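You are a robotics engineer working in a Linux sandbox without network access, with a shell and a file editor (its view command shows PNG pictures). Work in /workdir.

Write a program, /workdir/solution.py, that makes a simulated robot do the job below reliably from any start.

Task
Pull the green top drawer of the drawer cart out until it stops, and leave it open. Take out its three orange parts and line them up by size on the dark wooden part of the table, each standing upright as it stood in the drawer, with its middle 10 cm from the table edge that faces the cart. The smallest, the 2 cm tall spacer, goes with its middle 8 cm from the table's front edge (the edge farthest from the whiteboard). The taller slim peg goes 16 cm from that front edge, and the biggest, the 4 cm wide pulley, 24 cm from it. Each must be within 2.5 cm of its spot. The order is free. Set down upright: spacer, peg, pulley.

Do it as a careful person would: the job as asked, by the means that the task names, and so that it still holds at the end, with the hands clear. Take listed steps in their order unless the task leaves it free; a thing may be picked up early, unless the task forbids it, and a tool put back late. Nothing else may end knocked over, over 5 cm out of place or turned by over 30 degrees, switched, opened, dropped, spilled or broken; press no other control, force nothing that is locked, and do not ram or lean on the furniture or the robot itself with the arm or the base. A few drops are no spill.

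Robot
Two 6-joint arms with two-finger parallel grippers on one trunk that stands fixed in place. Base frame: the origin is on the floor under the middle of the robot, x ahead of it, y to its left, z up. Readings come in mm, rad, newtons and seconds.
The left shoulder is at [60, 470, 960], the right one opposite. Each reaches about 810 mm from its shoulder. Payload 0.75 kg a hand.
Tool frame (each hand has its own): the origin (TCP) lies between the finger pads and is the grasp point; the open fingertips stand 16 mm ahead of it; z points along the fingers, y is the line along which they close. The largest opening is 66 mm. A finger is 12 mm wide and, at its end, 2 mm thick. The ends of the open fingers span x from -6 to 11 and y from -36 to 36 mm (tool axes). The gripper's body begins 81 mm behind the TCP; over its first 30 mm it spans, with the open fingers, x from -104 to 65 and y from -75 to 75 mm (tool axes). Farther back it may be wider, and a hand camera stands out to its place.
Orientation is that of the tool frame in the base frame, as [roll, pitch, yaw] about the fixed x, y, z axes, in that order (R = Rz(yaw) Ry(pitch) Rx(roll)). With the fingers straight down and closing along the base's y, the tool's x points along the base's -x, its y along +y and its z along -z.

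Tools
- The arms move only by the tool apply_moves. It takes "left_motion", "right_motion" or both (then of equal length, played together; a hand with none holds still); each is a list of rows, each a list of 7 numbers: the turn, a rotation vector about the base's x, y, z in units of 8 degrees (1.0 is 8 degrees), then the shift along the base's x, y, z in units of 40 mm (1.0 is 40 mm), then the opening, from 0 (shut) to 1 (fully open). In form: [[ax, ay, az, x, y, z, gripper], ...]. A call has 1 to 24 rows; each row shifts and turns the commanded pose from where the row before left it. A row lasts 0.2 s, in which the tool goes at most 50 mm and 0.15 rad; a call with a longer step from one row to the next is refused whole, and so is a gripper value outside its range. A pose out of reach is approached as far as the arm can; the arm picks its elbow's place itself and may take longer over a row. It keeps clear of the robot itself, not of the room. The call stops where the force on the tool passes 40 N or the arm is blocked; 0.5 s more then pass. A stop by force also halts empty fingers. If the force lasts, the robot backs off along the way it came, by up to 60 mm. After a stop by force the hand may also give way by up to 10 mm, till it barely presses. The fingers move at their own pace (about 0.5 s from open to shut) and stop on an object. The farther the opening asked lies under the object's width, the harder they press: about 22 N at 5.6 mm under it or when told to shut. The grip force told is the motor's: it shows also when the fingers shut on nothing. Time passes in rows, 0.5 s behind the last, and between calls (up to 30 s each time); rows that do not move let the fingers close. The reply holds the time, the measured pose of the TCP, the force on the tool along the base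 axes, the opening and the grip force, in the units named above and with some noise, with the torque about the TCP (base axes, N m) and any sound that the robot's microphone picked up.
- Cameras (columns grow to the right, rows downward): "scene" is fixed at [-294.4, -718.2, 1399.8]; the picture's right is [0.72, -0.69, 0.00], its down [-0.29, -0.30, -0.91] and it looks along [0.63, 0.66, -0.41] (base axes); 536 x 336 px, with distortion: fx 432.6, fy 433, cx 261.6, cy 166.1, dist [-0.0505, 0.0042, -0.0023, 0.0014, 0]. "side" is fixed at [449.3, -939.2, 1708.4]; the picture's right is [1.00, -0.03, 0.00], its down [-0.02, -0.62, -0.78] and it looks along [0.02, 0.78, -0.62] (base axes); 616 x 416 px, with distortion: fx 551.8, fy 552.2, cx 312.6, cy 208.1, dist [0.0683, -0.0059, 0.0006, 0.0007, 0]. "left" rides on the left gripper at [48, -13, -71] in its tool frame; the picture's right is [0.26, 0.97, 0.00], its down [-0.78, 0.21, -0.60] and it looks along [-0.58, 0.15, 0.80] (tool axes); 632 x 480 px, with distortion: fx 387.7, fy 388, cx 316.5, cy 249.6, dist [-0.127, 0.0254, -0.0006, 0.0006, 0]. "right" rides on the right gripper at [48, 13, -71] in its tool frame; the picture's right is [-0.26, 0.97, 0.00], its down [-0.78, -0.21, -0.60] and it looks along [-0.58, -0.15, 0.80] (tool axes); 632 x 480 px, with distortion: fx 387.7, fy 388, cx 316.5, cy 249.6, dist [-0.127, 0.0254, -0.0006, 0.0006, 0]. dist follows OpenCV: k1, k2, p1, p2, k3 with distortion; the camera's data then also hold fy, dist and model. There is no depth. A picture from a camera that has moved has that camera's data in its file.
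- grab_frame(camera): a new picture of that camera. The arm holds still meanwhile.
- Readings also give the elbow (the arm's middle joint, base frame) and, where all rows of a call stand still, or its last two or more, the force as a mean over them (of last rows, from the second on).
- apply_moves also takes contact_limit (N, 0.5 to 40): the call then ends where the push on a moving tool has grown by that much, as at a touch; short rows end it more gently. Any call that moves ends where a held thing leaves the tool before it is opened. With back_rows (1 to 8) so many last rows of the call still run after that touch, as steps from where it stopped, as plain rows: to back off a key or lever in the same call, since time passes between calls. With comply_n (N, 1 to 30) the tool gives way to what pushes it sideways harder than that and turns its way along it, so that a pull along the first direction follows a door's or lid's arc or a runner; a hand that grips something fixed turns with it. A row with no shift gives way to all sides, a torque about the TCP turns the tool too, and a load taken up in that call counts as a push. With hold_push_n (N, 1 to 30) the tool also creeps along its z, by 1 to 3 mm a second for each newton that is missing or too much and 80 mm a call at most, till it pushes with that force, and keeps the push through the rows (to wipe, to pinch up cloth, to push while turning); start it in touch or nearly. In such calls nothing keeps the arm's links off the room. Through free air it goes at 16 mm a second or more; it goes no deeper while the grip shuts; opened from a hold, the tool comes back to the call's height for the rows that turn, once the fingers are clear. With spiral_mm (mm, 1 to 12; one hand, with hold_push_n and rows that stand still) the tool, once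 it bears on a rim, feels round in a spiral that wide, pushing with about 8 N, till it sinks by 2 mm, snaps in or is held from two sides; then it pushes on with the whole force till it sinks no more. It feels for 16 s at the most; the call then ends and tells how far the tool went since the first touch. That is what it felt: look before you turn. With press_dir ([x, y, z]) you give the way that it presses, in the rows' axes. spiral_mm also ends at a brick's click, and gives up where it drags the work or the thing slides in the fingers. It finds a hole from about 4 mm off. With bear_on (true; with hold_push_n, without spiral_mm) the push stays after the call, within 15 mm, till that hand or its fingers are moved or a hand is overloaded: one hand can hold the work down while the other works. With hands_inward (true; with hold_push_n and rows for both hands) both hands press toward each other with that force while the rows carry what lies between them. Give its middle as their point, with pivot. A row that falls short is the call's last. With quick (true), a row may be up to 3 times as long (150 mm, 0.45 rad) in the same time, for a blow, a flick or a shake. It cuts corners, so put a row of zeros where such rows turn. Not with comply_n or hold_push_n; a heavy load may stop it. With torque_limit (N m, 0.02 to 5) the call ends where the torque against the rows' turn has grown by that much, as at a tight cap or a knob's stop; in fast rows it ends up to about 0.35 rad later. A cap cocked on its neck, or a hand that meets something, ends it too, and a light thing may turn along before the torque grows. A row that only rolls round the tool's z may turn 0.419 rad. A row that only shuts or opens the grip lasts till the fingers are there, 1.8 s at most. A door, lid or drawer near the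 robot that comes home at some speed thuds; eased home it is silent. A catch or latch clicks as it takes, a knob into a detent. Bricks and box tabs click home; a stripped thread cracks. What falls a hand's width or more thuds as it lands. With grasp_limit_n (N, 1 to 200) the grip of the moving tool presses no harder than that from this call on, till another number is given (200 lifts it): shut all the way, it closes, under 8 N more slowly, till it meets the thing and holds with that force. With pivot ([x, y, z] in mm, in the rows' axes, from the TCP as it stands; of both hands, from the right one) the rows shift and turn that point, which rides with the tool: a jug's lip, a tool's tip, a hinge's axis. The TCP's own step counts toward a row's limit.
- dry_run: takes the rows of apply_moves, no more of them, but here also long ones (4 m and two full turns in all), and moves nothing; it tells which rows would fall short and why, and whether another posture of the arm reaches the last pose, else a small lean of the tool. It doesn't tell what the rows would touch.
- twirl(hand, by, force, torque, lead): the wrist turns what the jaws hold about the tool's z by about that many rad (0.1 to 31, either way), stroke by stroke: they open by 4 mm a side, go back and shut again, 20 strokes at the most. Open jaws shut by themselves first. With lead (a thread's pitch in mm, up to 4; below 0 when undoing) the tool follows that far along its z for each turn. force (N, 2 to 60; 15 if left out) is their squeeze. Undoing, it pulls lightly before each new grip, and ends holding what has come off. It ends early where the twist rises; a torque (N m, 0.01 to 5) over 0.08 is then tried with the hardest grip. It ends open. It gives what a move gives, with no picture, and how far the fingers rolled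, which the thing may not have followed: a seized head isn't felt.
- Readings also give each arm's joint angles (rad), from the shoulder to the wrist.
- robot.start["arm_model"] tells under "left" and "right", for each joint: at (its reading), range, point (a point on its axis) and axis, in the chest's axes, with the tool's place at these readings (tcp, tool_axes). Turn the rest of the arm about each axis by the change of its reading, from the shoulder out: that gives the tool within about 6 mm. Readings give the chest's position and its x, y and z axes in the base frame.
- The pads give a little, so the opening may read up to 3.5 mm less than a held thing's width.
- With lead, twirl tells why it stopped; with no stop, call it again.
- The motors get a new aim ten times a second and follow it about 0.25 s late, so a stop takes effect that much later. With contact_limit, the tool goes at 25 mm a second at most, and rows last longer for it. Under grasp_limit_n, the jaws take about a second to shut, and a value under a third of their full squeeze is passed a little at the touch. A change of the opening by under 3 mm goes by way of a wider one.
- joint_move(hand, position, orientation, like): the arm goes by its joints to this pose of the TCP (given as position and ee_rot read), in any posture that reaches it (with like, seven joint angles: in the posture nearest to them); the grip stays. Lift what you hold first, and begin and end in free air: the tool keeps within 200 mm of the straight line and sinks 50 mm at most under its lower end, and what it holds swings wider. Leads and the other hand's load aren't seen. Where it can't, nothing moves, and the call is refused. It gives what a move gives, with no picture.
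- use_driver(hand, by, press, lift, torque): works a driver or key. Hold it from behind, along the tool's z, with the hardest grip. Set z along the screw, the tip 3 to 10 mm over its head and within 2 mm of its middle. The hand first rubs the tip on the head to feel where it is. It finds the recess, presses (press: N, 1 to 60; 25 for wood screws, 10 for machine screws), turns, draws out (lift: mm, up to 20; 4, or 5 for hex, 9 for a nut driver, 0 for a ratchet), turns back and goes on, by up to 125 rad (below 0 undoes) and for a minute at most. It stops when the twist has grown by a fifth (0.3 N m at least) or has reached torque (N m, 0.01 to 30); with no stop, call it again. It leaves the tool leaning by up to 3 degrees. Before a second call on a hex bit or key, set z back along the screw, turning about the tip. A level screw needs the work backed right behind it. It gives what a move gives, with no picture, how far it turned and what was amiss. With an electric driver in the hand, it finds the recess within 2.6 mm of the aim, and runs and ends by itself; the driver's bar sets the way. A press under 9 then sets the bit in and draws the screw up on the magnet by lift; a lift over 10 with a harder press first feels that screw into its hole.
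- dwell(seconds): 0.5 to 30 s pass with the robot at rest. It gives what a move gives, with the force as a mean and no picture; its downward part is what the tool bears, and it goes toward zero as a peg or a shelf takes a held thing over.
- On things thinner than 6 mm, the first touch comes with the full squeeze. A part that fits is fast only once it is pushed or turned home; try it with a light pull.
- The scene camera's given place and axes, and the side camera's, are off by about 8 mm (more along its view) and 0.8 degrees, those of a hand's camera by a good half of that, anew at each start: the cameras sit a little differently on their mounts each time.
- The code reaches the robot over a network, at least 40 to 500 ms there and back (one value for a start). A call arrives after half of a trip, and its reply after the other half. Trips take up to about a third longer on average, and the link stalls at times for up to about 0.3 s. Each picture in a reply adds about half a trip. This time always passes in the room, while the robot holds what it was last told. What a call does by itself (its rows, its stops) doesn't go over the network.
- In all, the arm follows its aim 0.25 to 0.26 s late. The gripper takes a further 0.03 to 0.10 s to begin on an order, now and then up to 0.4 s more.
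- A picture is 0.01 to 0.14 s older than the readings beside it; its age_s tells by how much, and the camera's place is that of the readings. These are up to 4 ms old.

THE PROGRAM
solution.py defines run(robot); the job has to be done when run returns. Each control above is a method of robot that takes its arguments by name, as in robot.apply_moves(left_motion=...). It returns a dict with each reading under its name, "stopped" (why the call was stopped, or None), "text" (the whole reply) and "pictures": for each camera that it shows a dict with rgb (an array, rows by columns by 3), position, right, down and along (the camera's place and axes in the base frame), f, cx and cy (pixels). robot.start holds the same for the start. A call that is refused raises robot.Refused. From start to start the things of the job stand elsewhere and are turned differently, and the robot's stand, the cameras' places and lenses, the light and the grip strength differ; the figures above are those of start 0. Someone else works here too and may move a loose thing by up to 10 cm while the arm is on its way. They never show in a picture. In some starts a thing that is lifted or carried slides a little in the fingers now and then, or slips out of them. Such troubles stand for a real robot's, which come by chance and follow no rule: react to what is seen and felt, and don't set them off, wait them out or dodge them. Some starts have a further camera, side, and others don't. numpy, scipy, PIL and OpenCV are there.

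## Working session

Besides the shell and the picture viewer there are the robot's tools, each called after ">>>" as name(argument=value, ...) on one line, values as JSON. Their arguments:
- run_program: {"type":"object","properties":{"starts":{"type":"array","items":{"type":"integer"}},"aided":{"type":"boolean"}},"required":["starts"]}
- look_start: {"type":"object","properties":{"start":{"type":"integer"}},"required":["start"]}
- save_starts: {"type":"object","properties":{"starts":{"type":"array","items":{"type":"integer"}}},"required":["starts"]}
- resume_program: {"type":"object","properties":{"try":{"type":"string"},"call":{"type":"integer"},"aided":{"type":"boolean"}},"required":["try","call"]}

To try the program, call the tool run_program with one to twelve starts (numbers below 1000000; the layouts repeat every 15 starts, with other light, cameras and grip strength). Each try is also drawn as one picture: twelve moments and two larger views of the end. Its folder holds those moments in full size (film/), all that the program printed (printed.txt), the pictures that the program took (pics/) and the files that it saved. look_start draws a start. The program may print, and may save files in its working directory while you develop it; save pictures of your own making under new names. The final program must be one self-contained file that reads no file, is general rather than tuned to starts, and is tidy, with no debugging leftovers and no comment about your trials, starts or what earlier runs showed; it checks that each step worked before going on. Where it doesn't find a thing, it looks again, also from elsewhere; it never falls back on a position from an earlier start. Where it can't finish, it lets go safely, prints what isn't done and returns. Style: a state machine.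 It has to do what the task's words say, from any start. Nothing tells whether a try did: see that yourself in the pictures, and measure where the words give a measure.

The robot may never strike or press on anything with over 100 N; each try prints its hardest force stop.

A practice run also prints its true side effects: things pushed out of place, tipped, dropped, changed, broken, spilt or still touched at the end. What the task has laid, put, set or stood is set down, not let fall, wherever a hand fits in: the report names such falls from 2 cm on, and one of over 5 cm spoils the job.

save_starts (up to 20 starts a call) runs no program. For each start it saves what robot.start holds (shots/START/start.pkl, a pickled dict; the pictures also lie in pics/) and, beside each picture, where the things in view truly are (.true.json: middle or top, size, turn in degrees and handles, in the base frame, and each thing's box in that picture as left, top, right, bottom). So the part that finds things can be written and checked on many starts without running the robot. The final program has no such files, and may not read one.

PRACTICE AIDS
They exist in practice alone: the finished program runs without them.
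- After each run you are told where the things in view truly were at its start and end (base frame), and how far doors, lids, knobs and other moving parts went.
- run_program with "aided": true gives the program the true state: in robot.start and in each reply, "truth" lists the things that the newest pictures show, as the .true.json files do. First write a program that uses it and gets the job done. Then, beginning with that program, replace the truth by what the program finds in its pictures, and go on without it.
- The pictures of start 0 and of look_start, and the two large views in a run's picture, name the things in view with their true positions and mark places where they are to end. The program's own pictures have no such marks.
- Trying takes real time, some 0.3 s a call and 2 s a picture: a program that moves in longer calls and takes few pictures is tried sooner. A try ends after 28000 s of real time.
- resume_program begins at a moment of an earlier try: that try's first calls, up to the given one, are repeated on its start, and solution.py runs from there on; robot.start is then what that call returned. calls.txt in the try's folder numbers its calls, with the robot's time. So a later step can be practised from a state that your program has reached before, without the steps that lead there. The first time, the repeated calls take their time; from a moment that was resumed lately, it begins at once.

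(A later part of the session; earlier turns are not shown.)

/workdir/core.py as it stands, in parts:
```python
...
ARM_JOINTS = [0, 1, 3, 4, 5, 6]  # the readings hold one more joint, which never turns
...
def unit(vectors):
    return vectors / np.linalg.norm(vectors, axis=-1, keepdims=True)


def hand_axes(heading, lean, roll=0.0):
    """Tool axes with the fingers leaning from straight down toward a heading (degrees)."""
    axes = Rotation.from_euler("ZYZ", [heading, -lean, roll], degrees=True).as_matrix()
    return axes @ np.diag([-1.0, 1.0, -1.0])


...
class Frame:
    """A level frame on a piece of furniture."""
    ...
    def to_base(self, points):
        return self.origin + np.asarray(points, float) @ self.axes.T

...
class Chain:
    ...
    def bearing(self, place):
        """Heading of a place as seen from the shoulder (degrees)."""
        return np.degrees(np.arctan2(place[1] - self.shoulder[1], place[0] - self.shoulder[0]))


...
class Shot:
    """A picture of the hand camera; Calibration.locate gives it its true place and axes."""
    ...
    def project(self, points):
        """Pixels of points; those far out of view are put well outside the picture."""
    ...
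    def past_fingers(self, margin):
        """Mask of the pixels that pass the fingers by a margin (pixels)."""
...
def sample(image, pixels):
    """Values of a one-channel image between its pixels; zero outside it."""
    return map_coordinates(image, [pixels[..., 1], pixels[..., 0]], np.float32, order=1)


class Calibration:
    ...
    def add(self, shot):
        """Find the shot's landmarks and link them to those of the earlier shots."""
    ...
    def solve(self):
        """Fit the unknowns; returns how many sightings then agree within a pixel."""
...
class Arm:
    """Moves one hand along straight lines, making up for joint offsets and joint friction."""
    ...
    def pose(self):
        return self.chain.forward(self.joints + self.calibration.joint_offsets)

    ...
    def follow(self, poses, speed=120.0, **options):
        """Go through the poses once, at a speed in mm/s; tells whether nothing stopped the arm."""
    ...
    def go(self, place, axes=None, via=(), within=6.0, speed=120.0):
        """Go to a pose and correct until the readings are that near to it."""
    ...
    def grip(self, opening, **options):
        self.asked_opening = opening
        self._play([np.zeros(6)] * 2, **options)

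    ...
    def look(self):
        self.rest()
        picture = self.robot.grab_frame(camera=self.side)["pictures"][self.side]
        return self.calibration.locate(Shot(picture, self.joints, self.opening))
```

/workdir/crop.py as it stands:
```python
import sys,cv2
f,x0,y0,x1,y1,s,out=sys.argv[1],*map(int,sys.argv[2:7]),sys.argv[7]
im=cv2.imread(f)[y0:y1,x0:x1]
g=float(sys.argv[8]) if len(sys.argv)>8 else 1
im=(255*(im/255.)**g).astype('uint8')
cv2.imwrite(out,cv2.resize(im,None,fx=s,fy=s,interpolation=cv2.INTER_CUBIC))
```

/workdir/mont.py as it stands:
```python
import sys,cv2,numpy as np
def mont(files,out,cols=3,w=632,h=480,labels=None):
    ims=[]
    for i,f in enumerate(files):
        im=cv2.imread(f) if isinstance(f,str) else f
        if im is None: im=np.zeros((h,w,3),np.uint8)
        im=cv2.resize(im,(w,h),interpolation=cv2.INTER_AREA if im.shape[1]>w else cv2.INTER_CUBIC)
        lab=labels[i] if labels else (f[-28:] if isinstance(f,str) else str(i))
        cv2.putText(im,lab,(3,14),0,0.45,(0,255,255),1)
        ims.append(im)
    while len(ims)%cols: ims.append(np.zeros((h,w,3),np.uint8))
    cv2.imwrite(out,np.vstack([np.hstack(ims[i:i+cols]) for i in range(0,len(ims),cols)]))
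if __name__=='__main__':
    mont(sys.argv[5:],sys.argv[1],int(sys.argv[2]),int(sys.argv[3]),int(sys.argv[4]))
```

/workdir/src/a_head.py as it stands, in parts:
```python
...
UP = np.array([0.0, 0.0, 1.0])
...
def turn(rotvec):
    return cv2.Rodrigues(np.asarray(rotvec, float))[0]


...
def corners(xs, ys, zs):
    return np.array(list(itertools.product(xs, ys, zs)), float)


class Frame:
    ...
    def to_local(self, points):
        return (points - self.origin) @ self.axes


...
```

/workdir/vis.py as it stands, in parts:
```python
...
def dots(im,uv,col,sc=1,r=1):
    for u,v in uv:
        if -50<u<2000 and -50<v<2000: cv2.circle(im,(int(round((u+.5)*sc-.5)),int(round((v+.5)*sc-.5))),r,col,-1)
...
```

>>> run_program(starts=[0,8], aided=true)

```text
start 0: the program crashed; ended at 83 s after 55 calls; force stops 1, the hardest at 40 N; side effects: cart drawer was not taken as far as it goes; picture: runs/005_start0/film.png
truly, at the start (base frame, mm): green cart drawer middle [865.0, -250.0, 800.0], slid to 26.0 (shut 0.0, open 260.0); long printed spacer middle [742.0, -197.0, 797.0], turned 56.0 degrees; work table top [813.0, 540.0, 740.0], turned -90.0 degrees; solid printed peg middle [761.0, -239.0, 809.0], turned -69.0 degrees; printed pulley middle [820.0, -192.0, 809.0], turned -92.0 degrees
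truly, at the end (base frame, mm): green cart drawer middle [865.0, -250.0, 800.0], slid to 26.0 (shut 0.0, open 260.0); long printed spacer middle [742.0, -197.0, 797.0], turned 56.0 degrees; work table top [813.0, 540.0, 740.0], turned -90.0 degrees; solid printed peg middle [761.0, -239.0, 809.0], turned -69.0 degrees; printed pulley middle [820.0, -192.0, 809.0], turned -92.0 degrees; heat shrink pack middle [767.0, -290.0, 872.0], turned -90.0 degrees; sticky note block middle [703.0, -175.0, 727.0], turned -82.0 degrees; upper maroon cart drawer middle [779.0, -250.0, 715.0], slid to 112.0 (shut 0.0, open 260.0); sanding sheet pack middle [875.0, -205.0, 879.0], turned 180.0 degrees; lower maroon cart drawer middle [831.0, -250.0, 630.0], slid to 60.0 (shut 0.0, open 260.0); printed corner brace middle [798.0, -172.0, 626.0], turned 127.0 degrees; printed corner brace middle [808.0, -332.0, 626.0], turned -80.0 degrees; orange cart drawer middle [891.0, -250.0, 545.0], slid to 0.0 (shut 0.0, open 260.0); voltage converter board middle [707.0, 126.0, 748.0], turned 118.0 degrees; signal wire middle [790.0, 148.0, 742.0]; signal wire middle [790.0, 155.0, 742.0]
truly, parts that move: green cart drawer slides from 0 (shut) to 260 (open) mm: 26 at the start, 26 to 26 on the way, 26 at the end; upper maroon cart drawer slides from 0 (shut) to 260 (open) mm: 112 at the start, 112 to 112 on the way, 112 at the end; block three brass insert slides from 0 (shut) to 4 (open) mm: 0 at the start, 0 to 0 on the way, 0 at the end; lower maroon cart drawer slides from 0 (shut) to 260 (open) mm: 60 at the start, 60 to 60 on the way, 60 at the end; orange cart drawer slides from 0 (shut) to 260 (open) mm: 0 at the start, 0 to 0 on the way, 0 at the end
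1798
pre [ 672.1 -249.6  910.4] [32.1 14.  -0.6] 49.9 None
Traceback (most recent call last):
  File "solution.py", line 387, in run
    a.go(g,R,within=1.5,speed=50); st('at'); shots.append(('at',a.look()))
    ~~~~^^^^^^^^^^^^^^^^^^^^^^^^^
  File "solution.py", line 344, in go
    raise Trouble(f"the arm was stopped: {self.stopped}")
<run_path>.Trouble: the arm was stopped: stopped in row 1 (right hand): the force on the tool passed its limit at 40 N (the readings are from after the stop); the commanded pose is now the measured one

start 8: the program crashed; ended at 76 s after 54 calls; force stops 1, the hardest at 42 N; side effects: cart drawer was not taken as far as it goes; picture: runs/005_start8/film.png
truly, at the start (base frame, mm): green cart drawer middle [815.0, -300.0, 800.0], slid to 26.0 (shut 0.0, open 260.0); long printed spacer middle [700.0, -217.0, 797.0], turned -99.0 degrees; work table top [763.0, 490.0, 740.0], turned -90.0 degrees; solid printed peg middle [694.0, -286.0, 809.0], turned 18.0 degrees; printed pulley middle [763.0, -229.0, 809.0], turned -8.0 degrees; voltage converter board middle [657.0, 76.0, 748.0], turned 118.0 degrees; bus adapter board middle [662.0, 130.0, 746.0], turned -29.0 degrees; bus adapter board middle [661.0, 180.0, 746.0], turned 164.0 degrees; signal wire middle [594.0, 284.0, 741.0]; heat shrink pack middle [717.0, -340.0, 872.0], turned -90.0 degrees; signal wire middle [596.0, 286.0, 741.0]
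truly, at the end (base frame, mm): green cart drawer middle [815.0, -300.0, 800.0], slid to 26.0 (shut 0.0, open 260.0); long printed spacer middle [700.0, -217.0, 797.0], turned -99.0 degrees; work table top [763.0, 490.0, 740.0], turned -90.0 degrees; solid printed peg middle [694.0, -286.0, 809.0], turned 18.0 degrees; heat shrink pack middle [717.0, -340.0, 872.0], turned -90.0 degrees; sticky note block middle [653.0, -225.0, 727.0], turned -82.0 degrees; upper maroon cart drawer middle [729.0, -300.0, 715.0], slid to 112.0 (shut 0.0, open 260.0); sanding sheet pack middle [825.0, -255.0, 879.0], turned 180.0 degrees; lower maroon cart drawer middle [781.0, -300.0, 630.0], slid to 60.0 (shut 0.0, open 260.0); orange cart drawer middle [841.0, -300.0, 545.0], slid to 0.0 (shut 0.0, open 260.0); voltage converter board middle [657.0, 76.0, 748.0], turned 118.0 degrees; printed mount block middle [550.0, 470.0, 748.0], turned -87.0 degrees; black coat middle [881.0, -500.0, 1173.0], turned -90.0 degrees; printed mount block middle [550.0, 535.0, 748.0], turned -95.0 degrees; signal wire middle [740.0, 98.0, 742.0]; signal wire middle [740.0, 105.0, 742.0]
truly, parts that move: green cart drawer slides from 0 (shut) to 260 (open) mm: 26 at the start, 26 to 26 on the way, 26 at the end; upper maroon cart drawer slides from 0 (shut) to 260 (open) mm: 112 at the start, 112 to 112 on the way, 112 at the end; lower maroon cart drawer slides from 0 (shut) to 260 (open) mm: 60 at the start, 60 to 60 on the way, 60 at the end; block three brass insert slides from 0 (shut) to 4 (open) mm: 0 at the start, 0 to 0 on the way, 0 at the end; orange cart drawer slides from 0 (shut) to 260 (open) mm: 0 at the start, 0 to 0 on the way, 0 at the end
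1971
pre [ 621.5 -300.   908.9] [ 1.8  1.4 -4. ] 50.0 None
Traceback (most recent call last):
  File "solution.py", line 387, in run
    a.go(g,R,within=1.5,speed=50); st('at'); shots.append(('at',a.look()))
    ~~~~^^^^^^^^^^^^^^^^^^^^^^^^^
  File "solution.py", line 344, in go
    raise Trouble(f"the arm was stopped: {self.stopped}")
<run_path>.Trouble: the arm was stopped: stopped in row 6 (right hand): the force on the tool passed its limit at 42 N (the readings are from after the stop); the commanded pose is now the measured one
```

```bash
cd /workdir; python3 crop.py runs/005_start8/film.png 0 600 1280 1000 1 v/a.png 0.7; ls runs/005_start8/film; tail -12 runs/005_start8/calls.txt;  tail -12 runs/005_start0/calls.txt
```

```text
00_0s.png
01_6s.png
02_13s.png
03_24s.png
04_31s.png
05_36s.png
06_41s.png
07_48s.png
08_54s.png
09_67s.png
10_73s.png
11_76s.png
43 59.7 s grab_frame
44 63.1 s apply_moves
45 66.8 s apply_moves
46 67.7 s apply_moves
47 68.6 s apply_moves
48 69.5 s apply_moves
49 70.4 s apply_moves
50 71.3 s apply_moves
51 72.5 s dwell
52 73.7 s dwell
53 73.9 s grab_frame
54 76.0 s apply_moves
44 64.4 s grab_frame
45 68.4 s apply_moves
46 72.6 s apply_moves
47 73.6 s apply_moves
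48 74.6 s apply_moves
49 75.5 s apply_moves
50 76.5 s apply_moves
51 77.5 s apply_moves
52 78.8 s dwell
53 79.0 s grab_frame
54 81.5 s apply_moves
55 82.9 s apply_moves
```

View /workdir/v/a.png

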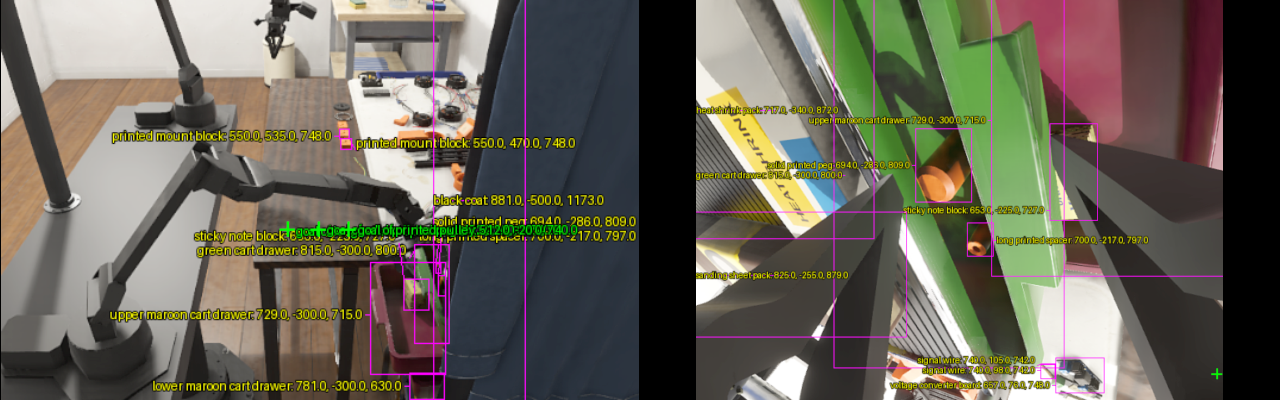

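```bash
cd /workdir; cat > devlog.py <<'E'

import pickle, sys, traceback
np.set_printoptions(suppress=True,linewidth=200,precision=1)
SHOTS=[]
class Spy:
    def __init__(s,r): s._r=r; s._f=open('spy.txt','w'); s._n=0; s.truth=r.start.get('truth'); s.tr={}
    def __getattr__(s,k):
        f=getattr(s._r,k)
        if k in('start','Refused'): return f
        def g(**kw):
            r=f(**kw); s._n+=1
            who='<'.join(x.name for x in traceback.extract_stack()[::-1][1:6] if x.name not in('_play','follow','run','<module>','inner','_run_code','_run_module_as_main'))
            m=kw.get('right_motion'); d=f"{len(m)}r {np.sum(m,0)[3:6]*40}" if m else ''
            o={a:b for a,b in kw.items() if 'motion' not in a and a not in('seconds','camera')}
            if 'right_position' in r:
                extra=[x[:110] for x in r['text'].split('\n') if not x.startswith(('left','right_','chest','time','right joints'))]
                s._f.write(f"{s._n} {r['time']} {who} {d} {o or ''} p{r['right_position']} F{r['right_wrist_force']} o{r['right_opening']}/{r['right_gripper_force']} q{np.degrees(r['right_joint angles'])[ARM_JOINTS]} {extra or ''}\n")
            else: s._f.write(f"{s._n} {who} {k} shot{len(SHOTS)}\n")
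            if r.get('truth'): s.truth=r['truth']; s.tr.update({t['name']:t for t in s.truth})
            s._f.flush(); return r
        return g
_look=Arm.look
def look2(self,*a,**k):
    s=_look(self,*a,**k); s.call=self.robot._n; s.truth=dict(self.robot.tr); SHOTS.append(s); return s
Arm.look=look2
inner=run
def run(robot):
    spy=Spy(robot)
    class Tee:
        def __init__(s,o): s.o=o
        def write(s,t): s.o.write(t); spy._f.write(t)
        def flush(s): s.o.flush()
    old=sys.stdout; sys.stdout=Tee(old)
    try: inner(spy)
    finally:
        sys.stdout=old; spy._f.flush()
        keep='rgb joints opening focal lens distortion place axes read_place read_axes tool call truth'.split()
        pickle.dump([{k:getattr(s,k) for k in keep} for s in SHOTS],open('shots.pkl','wb'))
E
cat core.py - devlog.py > solution.py <<'E'
SWEEP=[(400,-260,1020,0,0),(450,-380,980,15,25),(480,-250,960,25,0),(500,-200,990,-5,-30),(420,-100,1000,15,-40),(330,-20,1000,5,-30),(300,80,980,20,-10),(240,-50,1000,0,20),(230,-200,1050,0,40),(330,-250,1020,-5,85),(450,-200,980,20,110),(430,-120,950,30,50),(350,-330,1100,20,30)]
def run(robot):
    l=Arm(robot,'left'); l.go(np.array([330,400,1080.]),within=30)
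    a=Arm(robot,'right'); C=a.calibration
    def view(x,y,z,t,h):
        p=np.array([x,y,z],float); b=a.chain.bearing(p); a.go(p,hand_axes(b,t,h-b),within=15); return a.look()
    def st(tag): print(tag,a.pose()[0],a.force,a.opening,a.stopped)
    for v in SWEEP: C.add(view(*v))
    print(C.solve())
    T={t['name']:t for t in robot.start['truth']}
    h=np.array(T['green cart drawer']['handles'][0]); x,y=h[:2]
    for v in [(x-70,y,860,45,10),(x-60,y,900,30,10),(x-20,y,930,20,10),(x,y-30,930,25,70),(x+10,y-40,940,22,120)]: view(*v)
    g=h+[11,0,10]; R=hand_axes(0,28,90)
    a.grip(44)
    a.go(g-50*R[:,2],R,within=2); st('pre'); a.look()
    a.go(g,R,within=1.5,speed=30); st('at'); a.look()
    a.grip(0); st('shut'); a.look()
    a.follow([(g+[-30,0,0],R)],30); st('30')
    for i in range(8):
        p=a.pose()[0]; ok=a.follow([(np.r_[p[0]-40,g[1:]],R)],25,contact_limit=8); st('pull')
        if not ok: break
    for i in range(2):
        p=a.pose()[0]; ok=a.follow([(np.r_[p[0]-20,g[1:]],R)],15,contact_limit=8); st('again')
    a.look()
    a.grip(44); st('open'); a.go(a.pose()[0]-60*R[:,2]); a.grip(66)
    x,y=h[0]-234,h[1]
    for v in [(x+60,y,980,0,0),(x+80,y,1050,-10,15),(x+130,y-90,960,0,70),(x+110,y+90,960,10,-60),(x+120,y+20,910,5,20),(x+130,y-30,890,5,-10),(x+20,y,900,20,0),(x-60,y,930,10,0),(x-30,y-130,930,10,50),(x+150,y,920,10,140)]: view(*v)
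E
```

```text
(no output)
```

>>> run_program(starts=[8], aided=true)

```text
start 8: the program crashed; ended at 98 s after 71 calls; force stops 1, the hardest at 40 N; side effects: cart drawer is still touched; cart drawer was not taken as far as it goes; picture: runs/006_start8/film.png
truly, at the start (base frame, mm): green cart drawer middle [815.0, -300.0, 800.0], slid to 26.0 (shut 0.0, open 260.0); long printed spacer middle [700.0, -217.0, 797.0], turned -99.0 degrees; work table top [763.0, 490.0, 740.0], turned -90.0 degrees; solid printed peg middle [694.0, -286.0, 809.0], turned 18.0 degrees; printed pulley middle [763.0, -229.0, 809.0], turned -8.0 degrees; voltage converter board middle [657.0, 76.0, 748.0], turned 118.0 degrees; bus adapter board middle [662.0, 130.0, 746.0], turned -29.0 degrees; bus adapter board middle [661.0, 180.0, 746.0], turned 164.0 degrees; signal wire middle [594.0, 284.0, 741.0]; heat shrink pack middle [717.0, -340.0, 872.0], turned -90.0 degrees; signal wire middle [596.0, 286.0, 741.0]
truly, at the end (base frame, mm): green cart drawer middle [817.0, -300.0, 800.0], slid to 23.7 (shut 0.0, open 260.0); long printed spacer middle [702.0, -217.0, 797.0], turned -99.0 degrees; work table top [763.0, 490.0, 740.0], turned -90.0 degrees; solid printed peg middle [696.0, -286.0, 809.0], turned 18.0 degrees; printed pulley middle [765.0, -229.0, 809.0], turned -8.0 degrees; heat shrink pack middle [717.0, -340.0, 872.0], turned -90.0 degrees; sticky note block middle [653.0, -225.0, 727.0], turned -82.0 degrees; upper maroon cart drawer middle [729.0, -300.0, 715.0], slid to 112.0 (shut 0.0, open 260.0); sanding sheet pack middle [825.0, -255.0, 879.0], turned 180.0 degrees; lower maroon cart drawer middle [781.0,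 -300.0, 630.0], slid to 60.0 (shut 0.0, open 260.0); orange cart drawer middle [841.0, -300.0, 545.0], slid to 0.0 (shut 0.0, open 260.0); voltage converter board middle [657.0, 76.0, 748.0], turned 118.0 degrees; printed mount block middle [550.0, 470.0, 748.0], turned -87.0 degrees; printed mount block middle [550.0, 535.0, 748.0], turned -95.0 degrees; signal wire middle [740.0, 98.0, 742.0]; black coat middle [881.0, -500.0, 1173.0], turned -90.0 degrees
truly, parts that move: green cart drawer slides from 0 (shut) to 260 (open) mm: 26 at the start, 23.7 to 26 on the way, 23.7 at the end; upper maroon cart drawer slides from 0 (shut) to 260 (open) mm: 112 at the start, 112 to 112 on the way, 112 at the end; lower maroon cart drawer slides from 0 (shut) to 260 (open) mm: 60 at the start, 60 to 60 on the way, 60 at the end; block three brass insert slides from 0 (shut) to 4 (open) mm: 0 at the start, 0 to 0 on the way, 0 at the end; orange cart drawer slides from 0 (shut) to 260 (open) mm: 0 at the start, 0 to 0 on the way, 0 at the end
2009
pre [ 620.5 -300.4  897.9] [19.8  7.3 -3.9] 43.9 None
Traceback (most recent call last):
  File "solution.py", line 431, in run
    try: inner(spy)
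         ~~~~~^^^^^
  File "solution.py", line 386, in run
    a.go(g,R,within=1.5,speed=30); st('at'); a.look()
    ~~~~^^^^^^^^^^^^^^^^^^^^^^^^^
  File "solution.py", line 344, in go
    raise Trouble(f"the arm was stopped: {self.stopped}")
<run_path>.Trouble: the arm was stopped: stopped in row 2 (right hand): the force on the tool passed its limit at 40 N (the readings are from after the stop); the commanded pose is now the measured one
```

```bash
cd /workdir; tail -15 runs/006_start8/spy.txt | cut -c1-190
cat > dv.py <<'E'
import importlib,pickle,sys,glob
from core import *
from mont import mont
from vis import dots,bgr,dense
np.set_printoptions(suppress=True,linewidth=200,precision=1)
def load(run):
    out=[]
    for d in pickle.load(open(f'runs/{run}/shots.pkl','rb')):
        s=Shot.__new__(Shot); s.__dict__.update(d); out.append(s)
    return out
def tomo(shots,fr,axis,span,us,zs):
    # edge support of lines along local axis
    U,Z=np.meshgrid(us,zs); P=np.zeros(U.shape+(len(span),3)); P[...,axis]=span; P[...,1-axis]=U[...,None]; P[...,2]=Z[...,None]
    P=fr.to_base(P); tot=0; n=0
    for s in shots:
        uv=s.project(P); t=unit(s.project(P+fr.axes[:,axis])-uv+1e-9); nn=t[...,::-1]*[1,-1]
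        m=sample(s.past_fingers(5).astype(np.float32),uv)>.9
        g=np.stack([(sample(np.sqrt(s.rgb[...,c].astype(np.float32)),uv+.6*nn)-sample(np.sqrt(s.rgb[...,c].astype(np.float32)),uv-.6*nn))*m for c in range(3)],-1)
        ok=m.mean(-1)>.5
        tot=tot+np.sqrt(np.linalg.norm(g.sum(-2),axis=-1)/np.maximum(m.sum(-1),1))*ok; n=n+ok
    return tot/(n+.5)
def show(T,us,zs,sc):
    im=cv2.applyColorMap((255*np.clip((T-np.percentile(T,30))/(T.max()-np.percentile(T,30)),0,1)).astype(np.uint8),cv2.COLORMAP_INFERNO); im=cv2.resize(im,None,fx=sc,fy=sc)
    for i,u in enumerate(us):
        if abs(u%10)<1e-6:
            cv2.putText(im,str(int(u)),(i*sc-10,10),0,.35,(255,255,255))
            for j,z in enumerate(zs):
                if abs(z%10)<1e-6: cv2.circle(im,(i*sc+sc//2,j*sc+sc//2),1,(255,255,0),-1); cv2.putText(im,str(int(z)),(0,j*sc+6),0,.35,(255,255,255))
    return im
E
cat > t9.py <<'E'
from dv import *
S=load('006_start8'); fr=Frame([0,-300,0],0); us=np.arange(625,705,.5); zs=np.arange(885,775,-.5)
S=S[:6]+S[8:19]
cv2.imwrite('v/a.png',np.hstack([show(tomo(S,fr,1,sp,us,zs),us,zs,4) for sp in(np.linspace(-40,40,16),np.r_[np.linspace(-110,-60,8),np.linspace(60,110,12)])]))
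E
python3 t9.py
```

```text
58 82.6 go<view 10r [ 17.7 -31.2  15.9]  p[638.6, -337.1, 928.0] F[22.3, 5.7, 1.8] o66.0/0.0 q[ 13.3  34.1  68.6  -1.3  52.6 -57.4] 
59 83.8 rest<look<look2<view   p[638.7, -337.5, 927.0] F[21.5, 5.8, 1.0] o66.0/0.0 q[ 13.2  34.   68.8  -1.1  52.3 -58. ] 
60 85.0 rest<look<look2<view   p[638.6, -337.6, 927.1] F[21.1, 5.2, -0.1] o66.0/0.1 q[ 13.2  34.   68.9  -1.1  52.3 -58. ] 
61 look<look2<view grab_frame shot16
62 87.7 go<view 8r [ 10.9 -11.7  -1.9]  p[648.0, -347.2, 941.2] F[-26.7, -4.9, -4.7] o66.0/0.1 q[  12.2   36.9   60.4   -1.4   60.5 -108. ] 
63 88.9 rest<look<look2<view   p[648.3, -348.2, 941.1] F[-18.0, -3.5, -2.0] o66.0/0.0 q[  12.1   36.9   60.4   -1.5   60.5 -108.2] 
64 look<look2<view grab_frame shot17
65 90.5 grip 2r [0. 0. 0.]  p[648.5, -348.7, 941.2] F[-20.2, -4.9, -2.9] o43.9/0.0 q[  12.1   36.9   60.3   -1.7   60.6 -108.2] 
66 92.2 go 5r [-23.   44.5 -28.2]  p[627.3, -307.9, 893.5] F[23.2, 9.1, -2.3] o43.9/0.0 q[ 20.   34.4  76.4 -17.7  43.4 -62. ] 
67 93.1 go 1r [-0.9  3.2  7.7]  p[626.6, -305.6, 899.6] F[19.8, 7.3, -3.9] o43.9/0.0 q[ 20.   33.7  76.6 -16.9  43.2 -61.7] 
pre [ 620.5 -300.4  897.9] [19.8  7.3 -3.9] 43.9 None
68 94.3 rest<look<look2   p[626.3, -305.2, 900.9] F[19.7, 6.5, -3.5] o43.9/0.1 q[ 20.1  33.5  76.6 -16.9  43.2 -61.6] 
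69 look<look2 grab_frame shot18
70 97.2 go 9r [ 24.6  -0.5 -59.7]  p[645.1, -301.5, 866.5] F[-36.7, -10.6, 7.7] o42.8/0.1 q[ 19.7  39.6  72.8 -17.3  40.4 -61.2] 
71 98.2 go 3r [  4.5  -3.5 -11.1]  p[644.6, -301.3, 866.2] F[-4.3, -1.1, 0.6] o43.5/0.2 q[ 19.7  39.7  72.6 -17.2  40.9 -61.3] ['stops so far: 1, the hardest at 40 N', 'stopped in row 2 (rig
```

View /workdir/v/a.png

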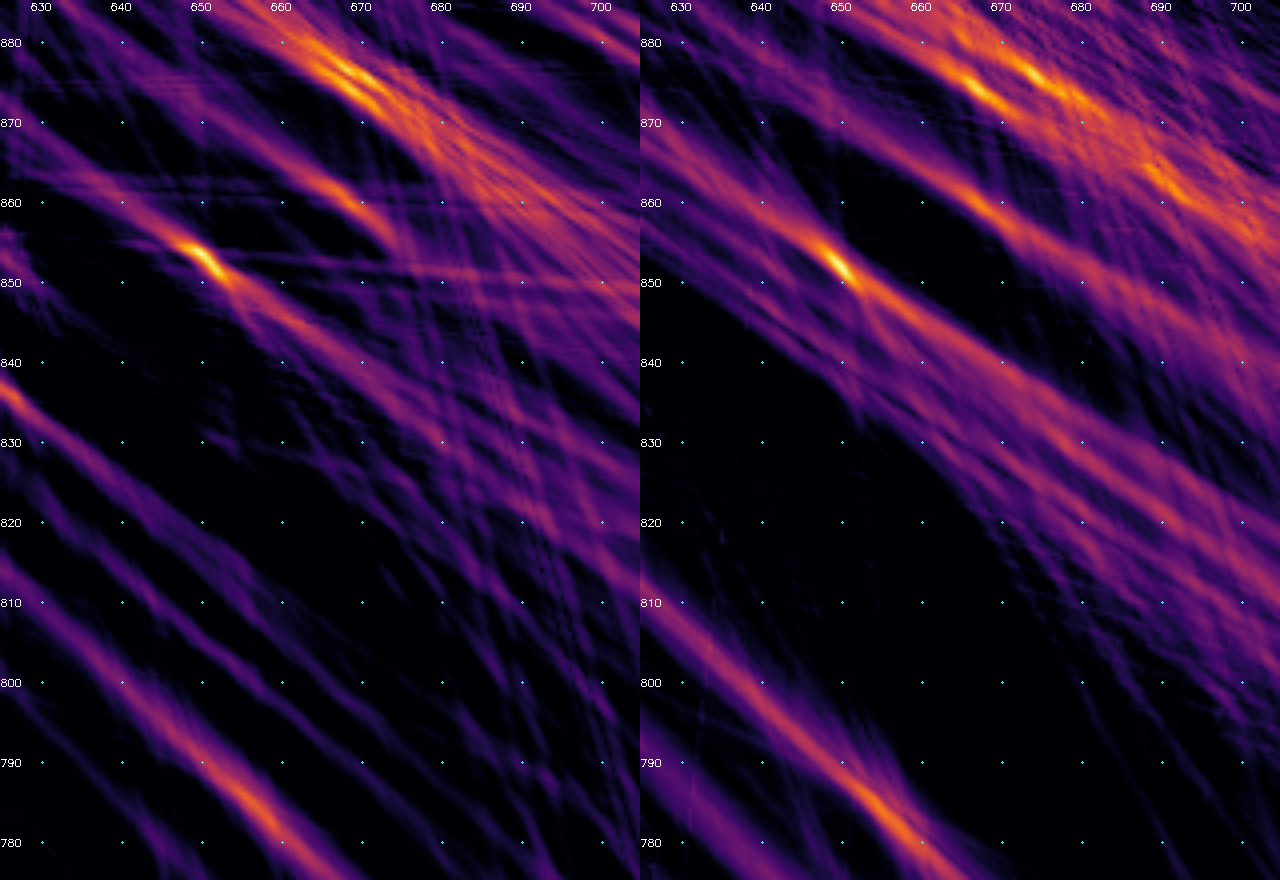

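```bash
cd /workdir; cat > src/c_furn.py <<'E'
# ---------------------------------------------------------------------------- furniture

# The drawer's frame: origin in the middle of the rim's inner front edge, x into the cart.
RIM_HEIGHT = 856.0
HANDLE_FRONT, HANDLE_HALF_WIDTH, HANDLE_LIP = -25.0, 50.0, -16.0
RIM_WIDTH, DRAWER_HALF_WIDTH, DRAWER_FLOOR = 8.0, 130.0, -69.0
# The table's frame: origin at the front corner next to the cart, x toward the whiteboard.
TABLE_HEIGHT = 740.0


def line(start, end):
    return np.linspace(start, end, 14)


def mirrored(curves):
    return [curve * (1, side, 1) for curve in curves for side in (-1, 1)]


class EdgeMatch:
    """Rates how well the edges of a model lie on the colour steps of several shots."""

    def __init__(self, shots):
        self.shots = shots
        self.free = [shot.past_fingers(6).astype(np.float32) for shot in shots]
        for free in self.free:
            free[:4] = free[-4:] = free[:, :4] = free[:, -4:] = 0
        self.focus(2.0)

    def focus(self, blur):
        self.blur = blur
        self.images = [cv2.GaussianBlur(np.sqrt(shot.rgb.astype(np.float32)), (0, 0), blur)
                       for shot in self.shots]

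    def support(self, curves):
        """For curves (base frame): the strength of each, summed over the shots, and how many see it."""
        strength, seen = 0.0, 0.0
        for shot, image, free in zip(self.shots, self.images, self.free):
            pixels = shot.project(curves)
            across = self.blur * unit(np.gradient(pixels, axis=1) + 1e-9)[..., ::-1] * (1, -1)
            one, other = (cv2.remap(image, (pixels + side).astype(np.float32), None, cv2.INTER_LINEAR)
                          for side in (across, -across))
            visible = sample(free, pixels)
            step = ((one - other) * visible[..., None]).sum(1) / (visible.sum(1, keepdims=True) + 1)
            strength = strength + np.sqrt(np.linalg.norm(step, axis=1)) * visible.mean(1)
            seen = seen + visible.mean(1)
        return strength, seen

    def clarity(self, curves):
        strength, seen = self.support(curves)
        return strength / (seen + 0.5)

    def refine(self, frame, curves):
        """The frame near the given one in which the curves fit best."""
        def moved(change):
            return Frame(frame.origin + change[:3], frame.yaw + change[3] / 150)

        weights = self.support(frame.to_base(curves))[1]
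        change = np.zeros(4)
        for blur, reach in ((2.5, 4.0), (1.4, 2.0), (0.8, 1.0)):
            self.focus(blur)
            simplex = change + reach * np.r_[np.zeros((1, 4)), np.eye(4)]
            change = minimize(lambda trial: -self.clarity(moved(trial).to_base(curves)) @ weights, change,
                              method="Nelder-Mead",
                              options={"initial_simplex": simplex, "xatol": 0.05 * reach, "fatol": 1}).x
        return moved(change)


def greenness(rgb):
    red, green, blue = np.moveaxis(cv2.GaussianBlur(rgb, (0, 0), 1).astype(np.float32), -1, 0)
    return np.clip(((green - np.maximum(red, blue)) / (green + 12) - 0.1) / 0.12, 0, 1)


def drawer_edges(length):
    """The drawer's edges, for a rim that stands so far out of the cart."""
    bend = np.linspace(0, np.pi / 2, 14)
    arc = np.c_[-np.cos(bend), np.sin(bend), 0 * bend]
    inner, outer, hub = DRAWER_HALF_WIDTH, DRAWER_HALF_WIDTH + RIM_WIDTH, (12, DRAWER_HALF_WIDTH - 12, 0)
    front, half, lip = HANDLE_FRONT, HANDLE_HALF_WIDTH, HANDLE_LIP
    edges = [line((0, 0, 0), (0, 60, 0)), line((0, 60, 0), (0, inner - 12, 0)),
             hub + 12 * arc, hub + (12 + RIM_WIDTH) * arc,
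             line((front, 0, 0), (front, half, 0)), line((front, 0, lip), (front, half, lip)),
             line((front, half, 0), (front, half, lip)), line((front, half, 0), (-RIM_WIDTH, half, 0)),
             line((-RIM_WIDTH, half, 0), (-RIM_WIDTH, inner - 12, 0))]
    for start in np.arange(12, length - 70, 70):
        edges += [line((start, side, 0), (start + 70, side, 0)) for side in (inner, outer)]
    return np.array(mirrored(edges))


def find_drawer(shots):
    """The drawer's frame, sought by its green front wall; None if the shots do not show it."""
    wall = corners((3,), np.linspace(-112, 112, 9), (-58, -32, -6))
    around = np.r_[corners((3,), np.linspace(-100, 100, 7), (-84, -96)),
                   corners((0,), (-158, -146, 146, 158), (-58, -44, -30))]
    probes = np.r_[wall, around]
    worth = np.r_[np.full(len(wall), 1 / len(wall)), np.full(len(around), -1 / len(around))]
    origins = corners(np.arange(350, 850, 6), np.arange(-500, 0, 6), (RIM_HEIGHT,))
    views = [(shot, greenness(shot.rgb), shot.past_fingers(4).astype(np.float32)) for shot in shots]
    best, found = 0.55, None
    for yaw in np.radians([0, -5, 5, -10, 10]):
        points = origins[:, None] + probes @ turn(yaw * UP).T
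        green, seen = 0.0, 0.5
        for shot, colour, free in views:
            pixels = shot.project(points)
            green, seen = green + sample(colour * free, pixels), seen + sample(free, pixels)
        score = (green / seen) @ worth
        if score.max() > best:
            best, found = score.max(), Frame(origins[score.argmax()], yaw)
    print(best,found.origin)
    return found and EdgeMatch(shots).refine(found, drawer_edges(0))


E
cat src/a_head.py src/b_cam.py src/c_furn.py src/e_arm.py > core.py
cat > t10.py <<'E'
from dv import *
import time
ims=[];tb=[]
for s,h in [(0,(683,-250)),(1,(633,-250)),(4,(633,-200)),(6,(633,-250)),(8,(633,-300)),(13,(633,-250))]:
    S=pickle.load(open(f'd1/sweep{s}.pkl','rb')); t=time.time(); f=find_drawer(S)
    sh=np.array([60,-470,0]); 
    print(s,f.origin,np.degrees(f.yaw).round(2),'derot',(f.origin-sh)@f.axes+sh-np.r_[h,0],round(time.time()-t,1))
    im=bgr(S[2],2); dots(im,S[2].project(f.to_base(drawer_edges(0))).reshape(-1,2),(0,0,255),2); c=(S[2].project(f.origin)*2).astype(int); ims.append(im[c[1]-170:c[1]+110,300:1050])
    us=np.arange(140,260,1.); zs=np.arange(-80,-170,-1.); a=show(tomo(S,f,0,np.linspace(-330,-100,20),us,zs),us,zs,3)
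    us=np.arange(-450,-330,1.); tb.append(np.hstack([a,show(tomo(S,f,1,np.linspace(200,450,20),us,zs),us,zs,3)]))
mont(ims,'v/a.png',2,750,280); mont(tb,'v/b.png',2,720,270)
E
python3 t10.py
```

```text
0.931922380638009 [ 710. -260.  856.]
0 [ 710.  -258.5  856.8] -1.08 derot [ 22.9   3.6 856.8] 5.3
0.915912365875183 [ 668. -254.  856.]
1 [ 666.5 -259.1  854.2] -1.14 derot [ 29.2   2.9 854.2] 4.4
0.914210670143419 [ 644. -188.  856.]
4 [ 650.7 -191.9  849.1] 0.71 derot [ 21.    0.8 849.1] 4.4
0.9184828359007495 [ 656. -260.  856.]
6 [ 664.7 -265.5  847.6] -1.78 derot [ 25.    3.2 847.6] 4.5
0.882479332960569 [ 650. -290.  856.]
8 [ 651.1 -286.5  852.1] 0.89 derot [ 20.9   4.3 852.1] 4.6
0.9064733967333607 [ 662. -254.  856.]
13 [ 667.  -254.   848.3] -0.8 derot [ 31.    4.5 848.3] 5.8
```

View /workdir/v/a.png

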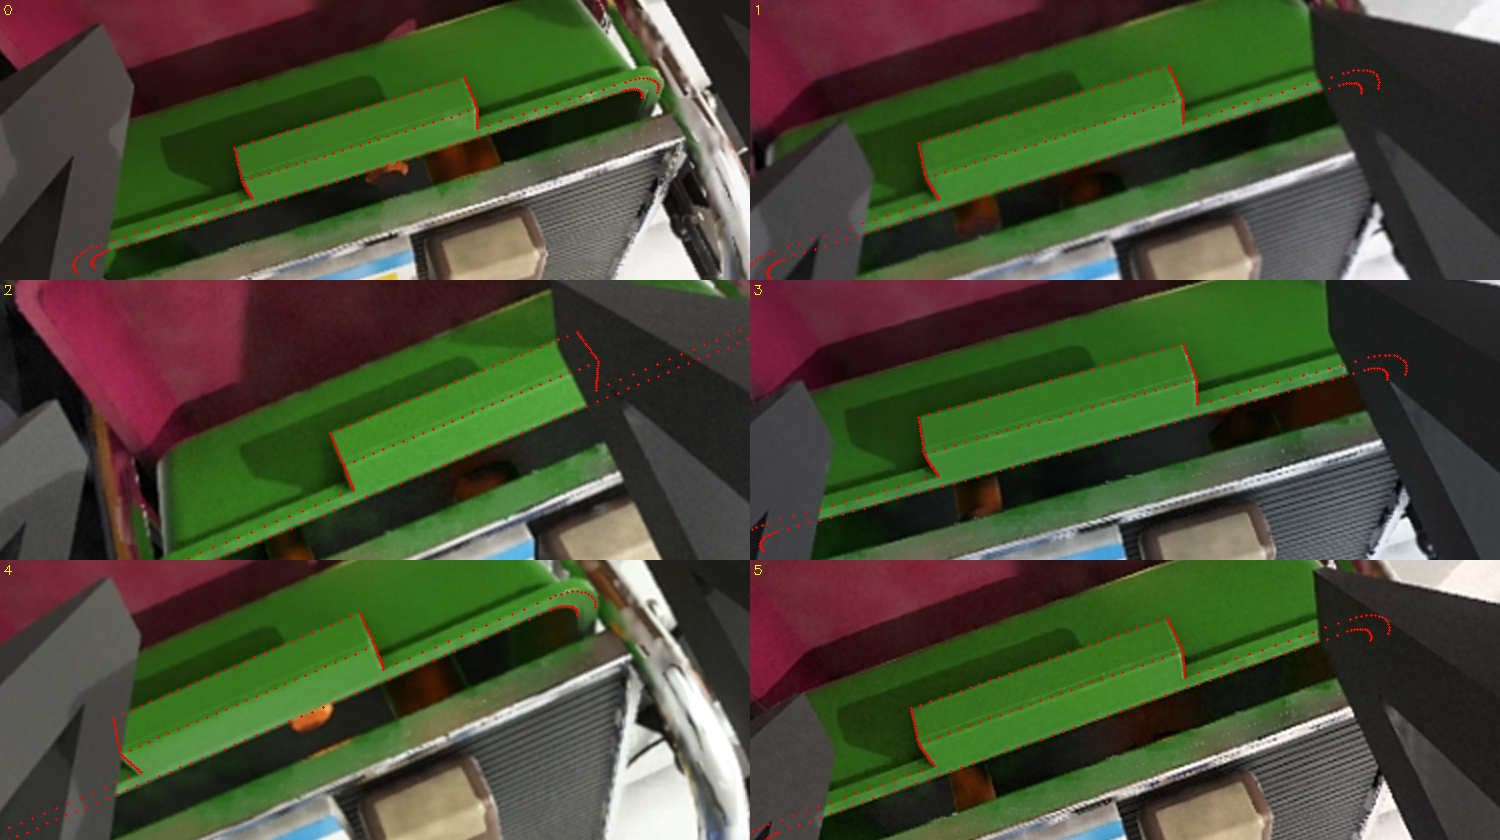

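View /workdir/v/b.png

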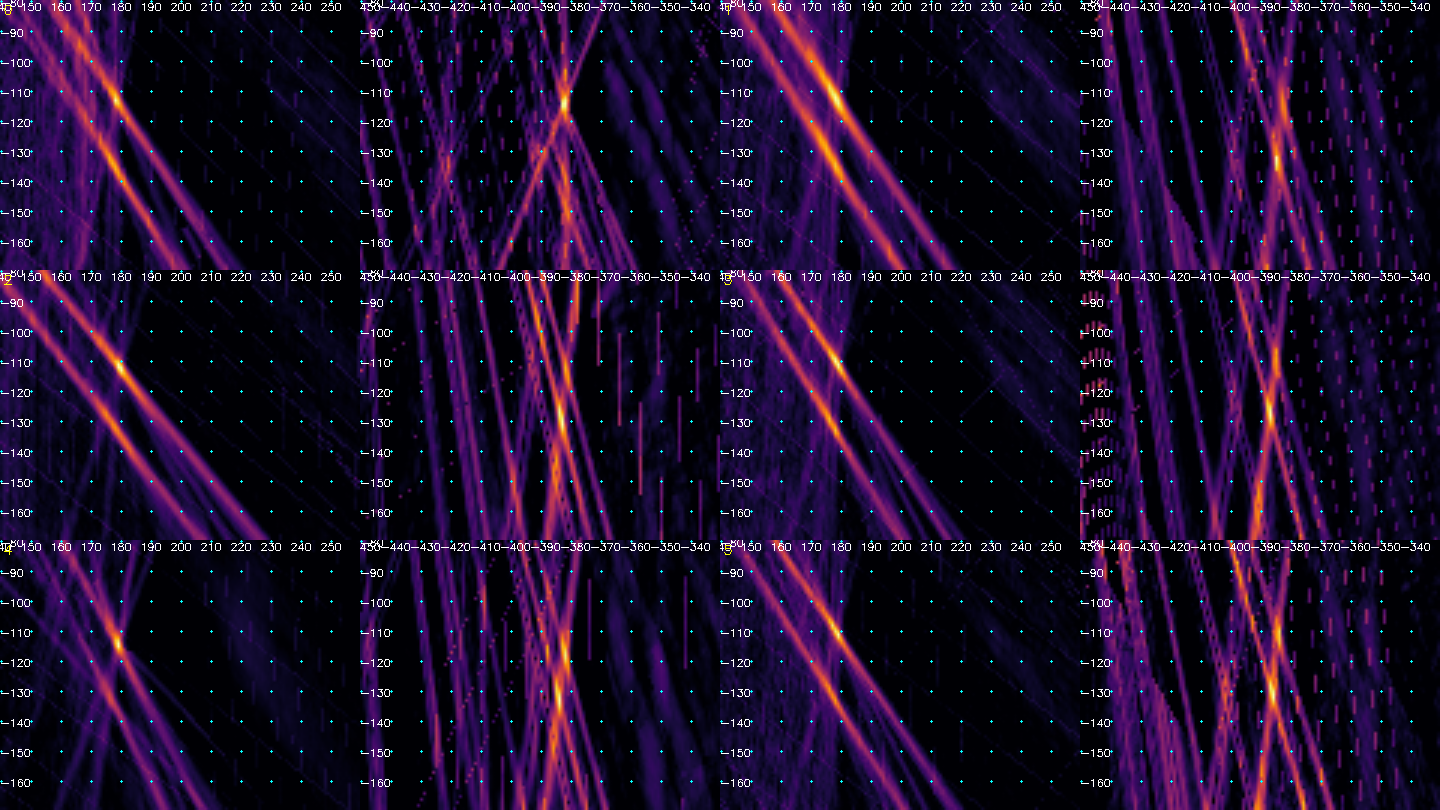

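```bash
cd /workdir; python3 - <<'E'
s=open('src/c_furn.py').read()
s=s.replace("    print(best,found.origin)\n","").replace("RIM_HEIGHT = 856.0","RIM_HEIGHT = 852.0").replace("130.0, -69.0","130.0, -65.0")
s+='''def find_table(shots, drawer):
    """The table's frame, sought by the two edges at its corner; None if the shots do not show it."""
    match = EdgeMatch(shots)
    stretches = np.array([line((start, 0, 0), (start + 90, 0, 0)) for start in (15, 105, 195)])
    side_edge, front_edge = stretches, stretches[..., [1, 0, 2]]

    def clearest(edge, places):
        curves = drawer.to_base((places[:, None, None] + edge).reshape(-1, *edge.shape[1:]))
        strength, seen = (each.reshape(len(places), -1).mean(1) for each in match.support(curves))
        print(np.round(np.sort(strength/(seen+2))[[-1,-12,-30]],2),seen.max())
        return places[np.argmax(strength / (seen + 2))]

    level = (TABLE_HEIGHT - RIM_HEIGHT,)
    side = clearest(side_edge, corners((-350,), np.arange(150, 400, 1.5), level))[1]
    corner = clearest(front_edge, corners(np.arange(-550, -200, 1.5), (side,), level))
    edges = np.r_[side_edge, front_edge]
    table = match.refine(Frame(drawer.to_base(corner), drawer.yaw), edges)
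    print(np.round(match.clarity(table.to_base(edges)),2),match.support(table.to_base(edges))[1])
    return table if match.clarity(table.to_base(edges)).reshape(2, -1).mean(1).min() > 0.6 else None


'''
open('src/c_furn.py','w').write(s)
E
cat src/a_head.py src/b_cam.py src/c_furn.py src/e_arm.py > core.py
cat > t10.py <<'E'
from dv import *
np.set_printoptions(precision=2)
for s in [0,1,4,6,8,13]:
    S=pickle.load(open(f'd1/sweep{s}.pkl','rb')); f=find_drawer(S); t=find_table(S,f); print(s,f.to_local(t.origin),np.degrees(t.yaw-f.yaw).round(2))
E
python3 t10.py
sed -i '/print(np.round/d' src/c_furn.py; cat src/a_head.py src/b_cam.py src/c_furn.py src/e_arm.py > core.py
cat core.py - devlog.py > solution.py <<'E'
SWEEP=[(400,-260,1020,0,0),(450,-380,980,15,25),(480,-250,960,25,0),(490,-200,990,0,-30),(420,-100,1000,15,-40),(330,-20,1000,5,-30),(300,80,980,20,-10),(330,60,960,15,-85),(240,-50,1000,0,20),(230,-200,1050,0,40),(330,-250,1020,-5,85),(400,-150,960,5,130),(450,-200,980,20,100),(430,-120,950,30,50),(350,-330,1100,20,30)]
def run(robot):
    l=Arm(robot,'left'); l.go(np.array([330,400,1080.]),within=30)
    a=Arm(robot,'right'); C=a.calibration
    def view(x,y,z,t,h):
        p=np.array([x,y,z],float); b=a.chain.bearing(p); a.go(p,hand_axes(b,t,h-b),within=15); return a.look()
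    def st(tag): print(tag,D.to_local(a.pose()[0]),a.force,a.opening,a.stopped)
    for v in SWEEP: C.add(view(*v))
    print(C.solve())
    D=find_drawer(C.shots); T=find_table(C.shots,D); print(D.origin,D.yaw,D.to_local(T.origin))
    R=hand_axes(np.degrees(D.yaw),28 if D.origin[0]<680 else 36,90)
    g=D.origin-2*R[:,2]+(23-5.5)*R[:,1]
    a.go(g-70*R[:,2],R,within=4); s=a.look(); D2=EdgeMatch(C.shots[:5]+[s]*3).refine(D,drawer_edges(0)); print(D2.origin,D2.yaw); D=D2
    g=D.origin-2*R[:,2]+(23-5.5)*R[:,1]
    a.grip(46)
    a.go(g-35*R[:,2],R,within=2,speed=50); st('pre')
    a.go(g,R,within=1.5,speed=30); st('at'); a.look()
    a.grip(0); st('shut'); a.look(); gl=D.to_local(g)
    a.follow([(D.to_base(gl+[-30,0,0]),R)],30); st('30')
    for i in range(8):
        p=D.to_local(a.pose()[0]); ok=a.follow([(D.to_base(np.r_[p[0]-40,gl[1:]]),R)],25,contact_limit=8); st('pull')
        if not ok and p[0]<-200: break
    for i in range(2):
        p=D.to_local(a.pose()[0]); ok=a.follow([(D.to_base(np.r_[p[0]-20,gl[1:]]),R)],15,contact_limit=8); st('again')
    a.look()
    a.grip(46); st('open'); a.go(a.pose()[0]-60*R[:,2]); a.grip(66)
    x,y=D.origin[0]-260,D.origin[1]
    for v in [(x+60,y,980,0,0),(x+80,y,1050,-10,15),(x+130,y-90,960,0,70),(x+110,y+90,960,10,-60),(x+120,y+20,910,5,20),(x+130,y-30,890,5,-10),(x+20,y,900,20,0),(x-60,y,930,10,0),(x-30,y-130,930,10,50),(x+150,y,920,10,140)]: view(*v)
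E
```

```text
[1.26 0.77 0.34] 8.204465
[0.89 0.52 0.46] 7.2905984
[1.36 1.57 1.36 1.26 1.17 0.84] [6.43 7.86 8.53 5.29 3.79 2.71]
0 [-381.56  177.19 -112.74] 0.41
[1.22 0.66 0.38] 7.8644357
[0.79 0.49 0.43] 7.591081
[1.15 1.28 1.37 1.12 1.07 0.82] [5.21 7.48 8.3  3.79 2.86 2.93]
1 [-381.61  176.54 -113.08] 0.62
[1.44 0.7  0.37] 7.731316
[0.67 0.46 0.41] 6.864245
[1.22 1.65 1.71 1.04 0.86 0.69] [5.21 7.57 8.54 3.   2.71 2.03]
4 [-381.8   179.87 -112.22] -0.07
[1.19 0.66 0.37] 7.7190423
[0.76 0.47 0.4 ] 6.9909396
[1.26 1.46 1.47 1.08 1.13 0.82] [5.21 7.14 8.79 3.21 2.79 3.  ]
6 [-383.93  176.73 -110.18] 0.5
[1.59 0.57 0.44] 8.325795
[0.85 0.49 0.44] 8.2381735
[1.77 1.86 1.65 1.2  1.11 0.87] [6.97 8.2  8.64 5.   3.21 3.29]
8 [-382.36  178.58 -114.48] 0.16
[1.25 0.66 0.37] 7.850736
[0.81 0.48 0.42] 7.539946
[1.32 1.47 1.59 1.23 1.17 0.93] [4.99 7.29 8.85 3.79 2.93 2.79]
13 [-383.5   177.46 -110.54] 0.34
```

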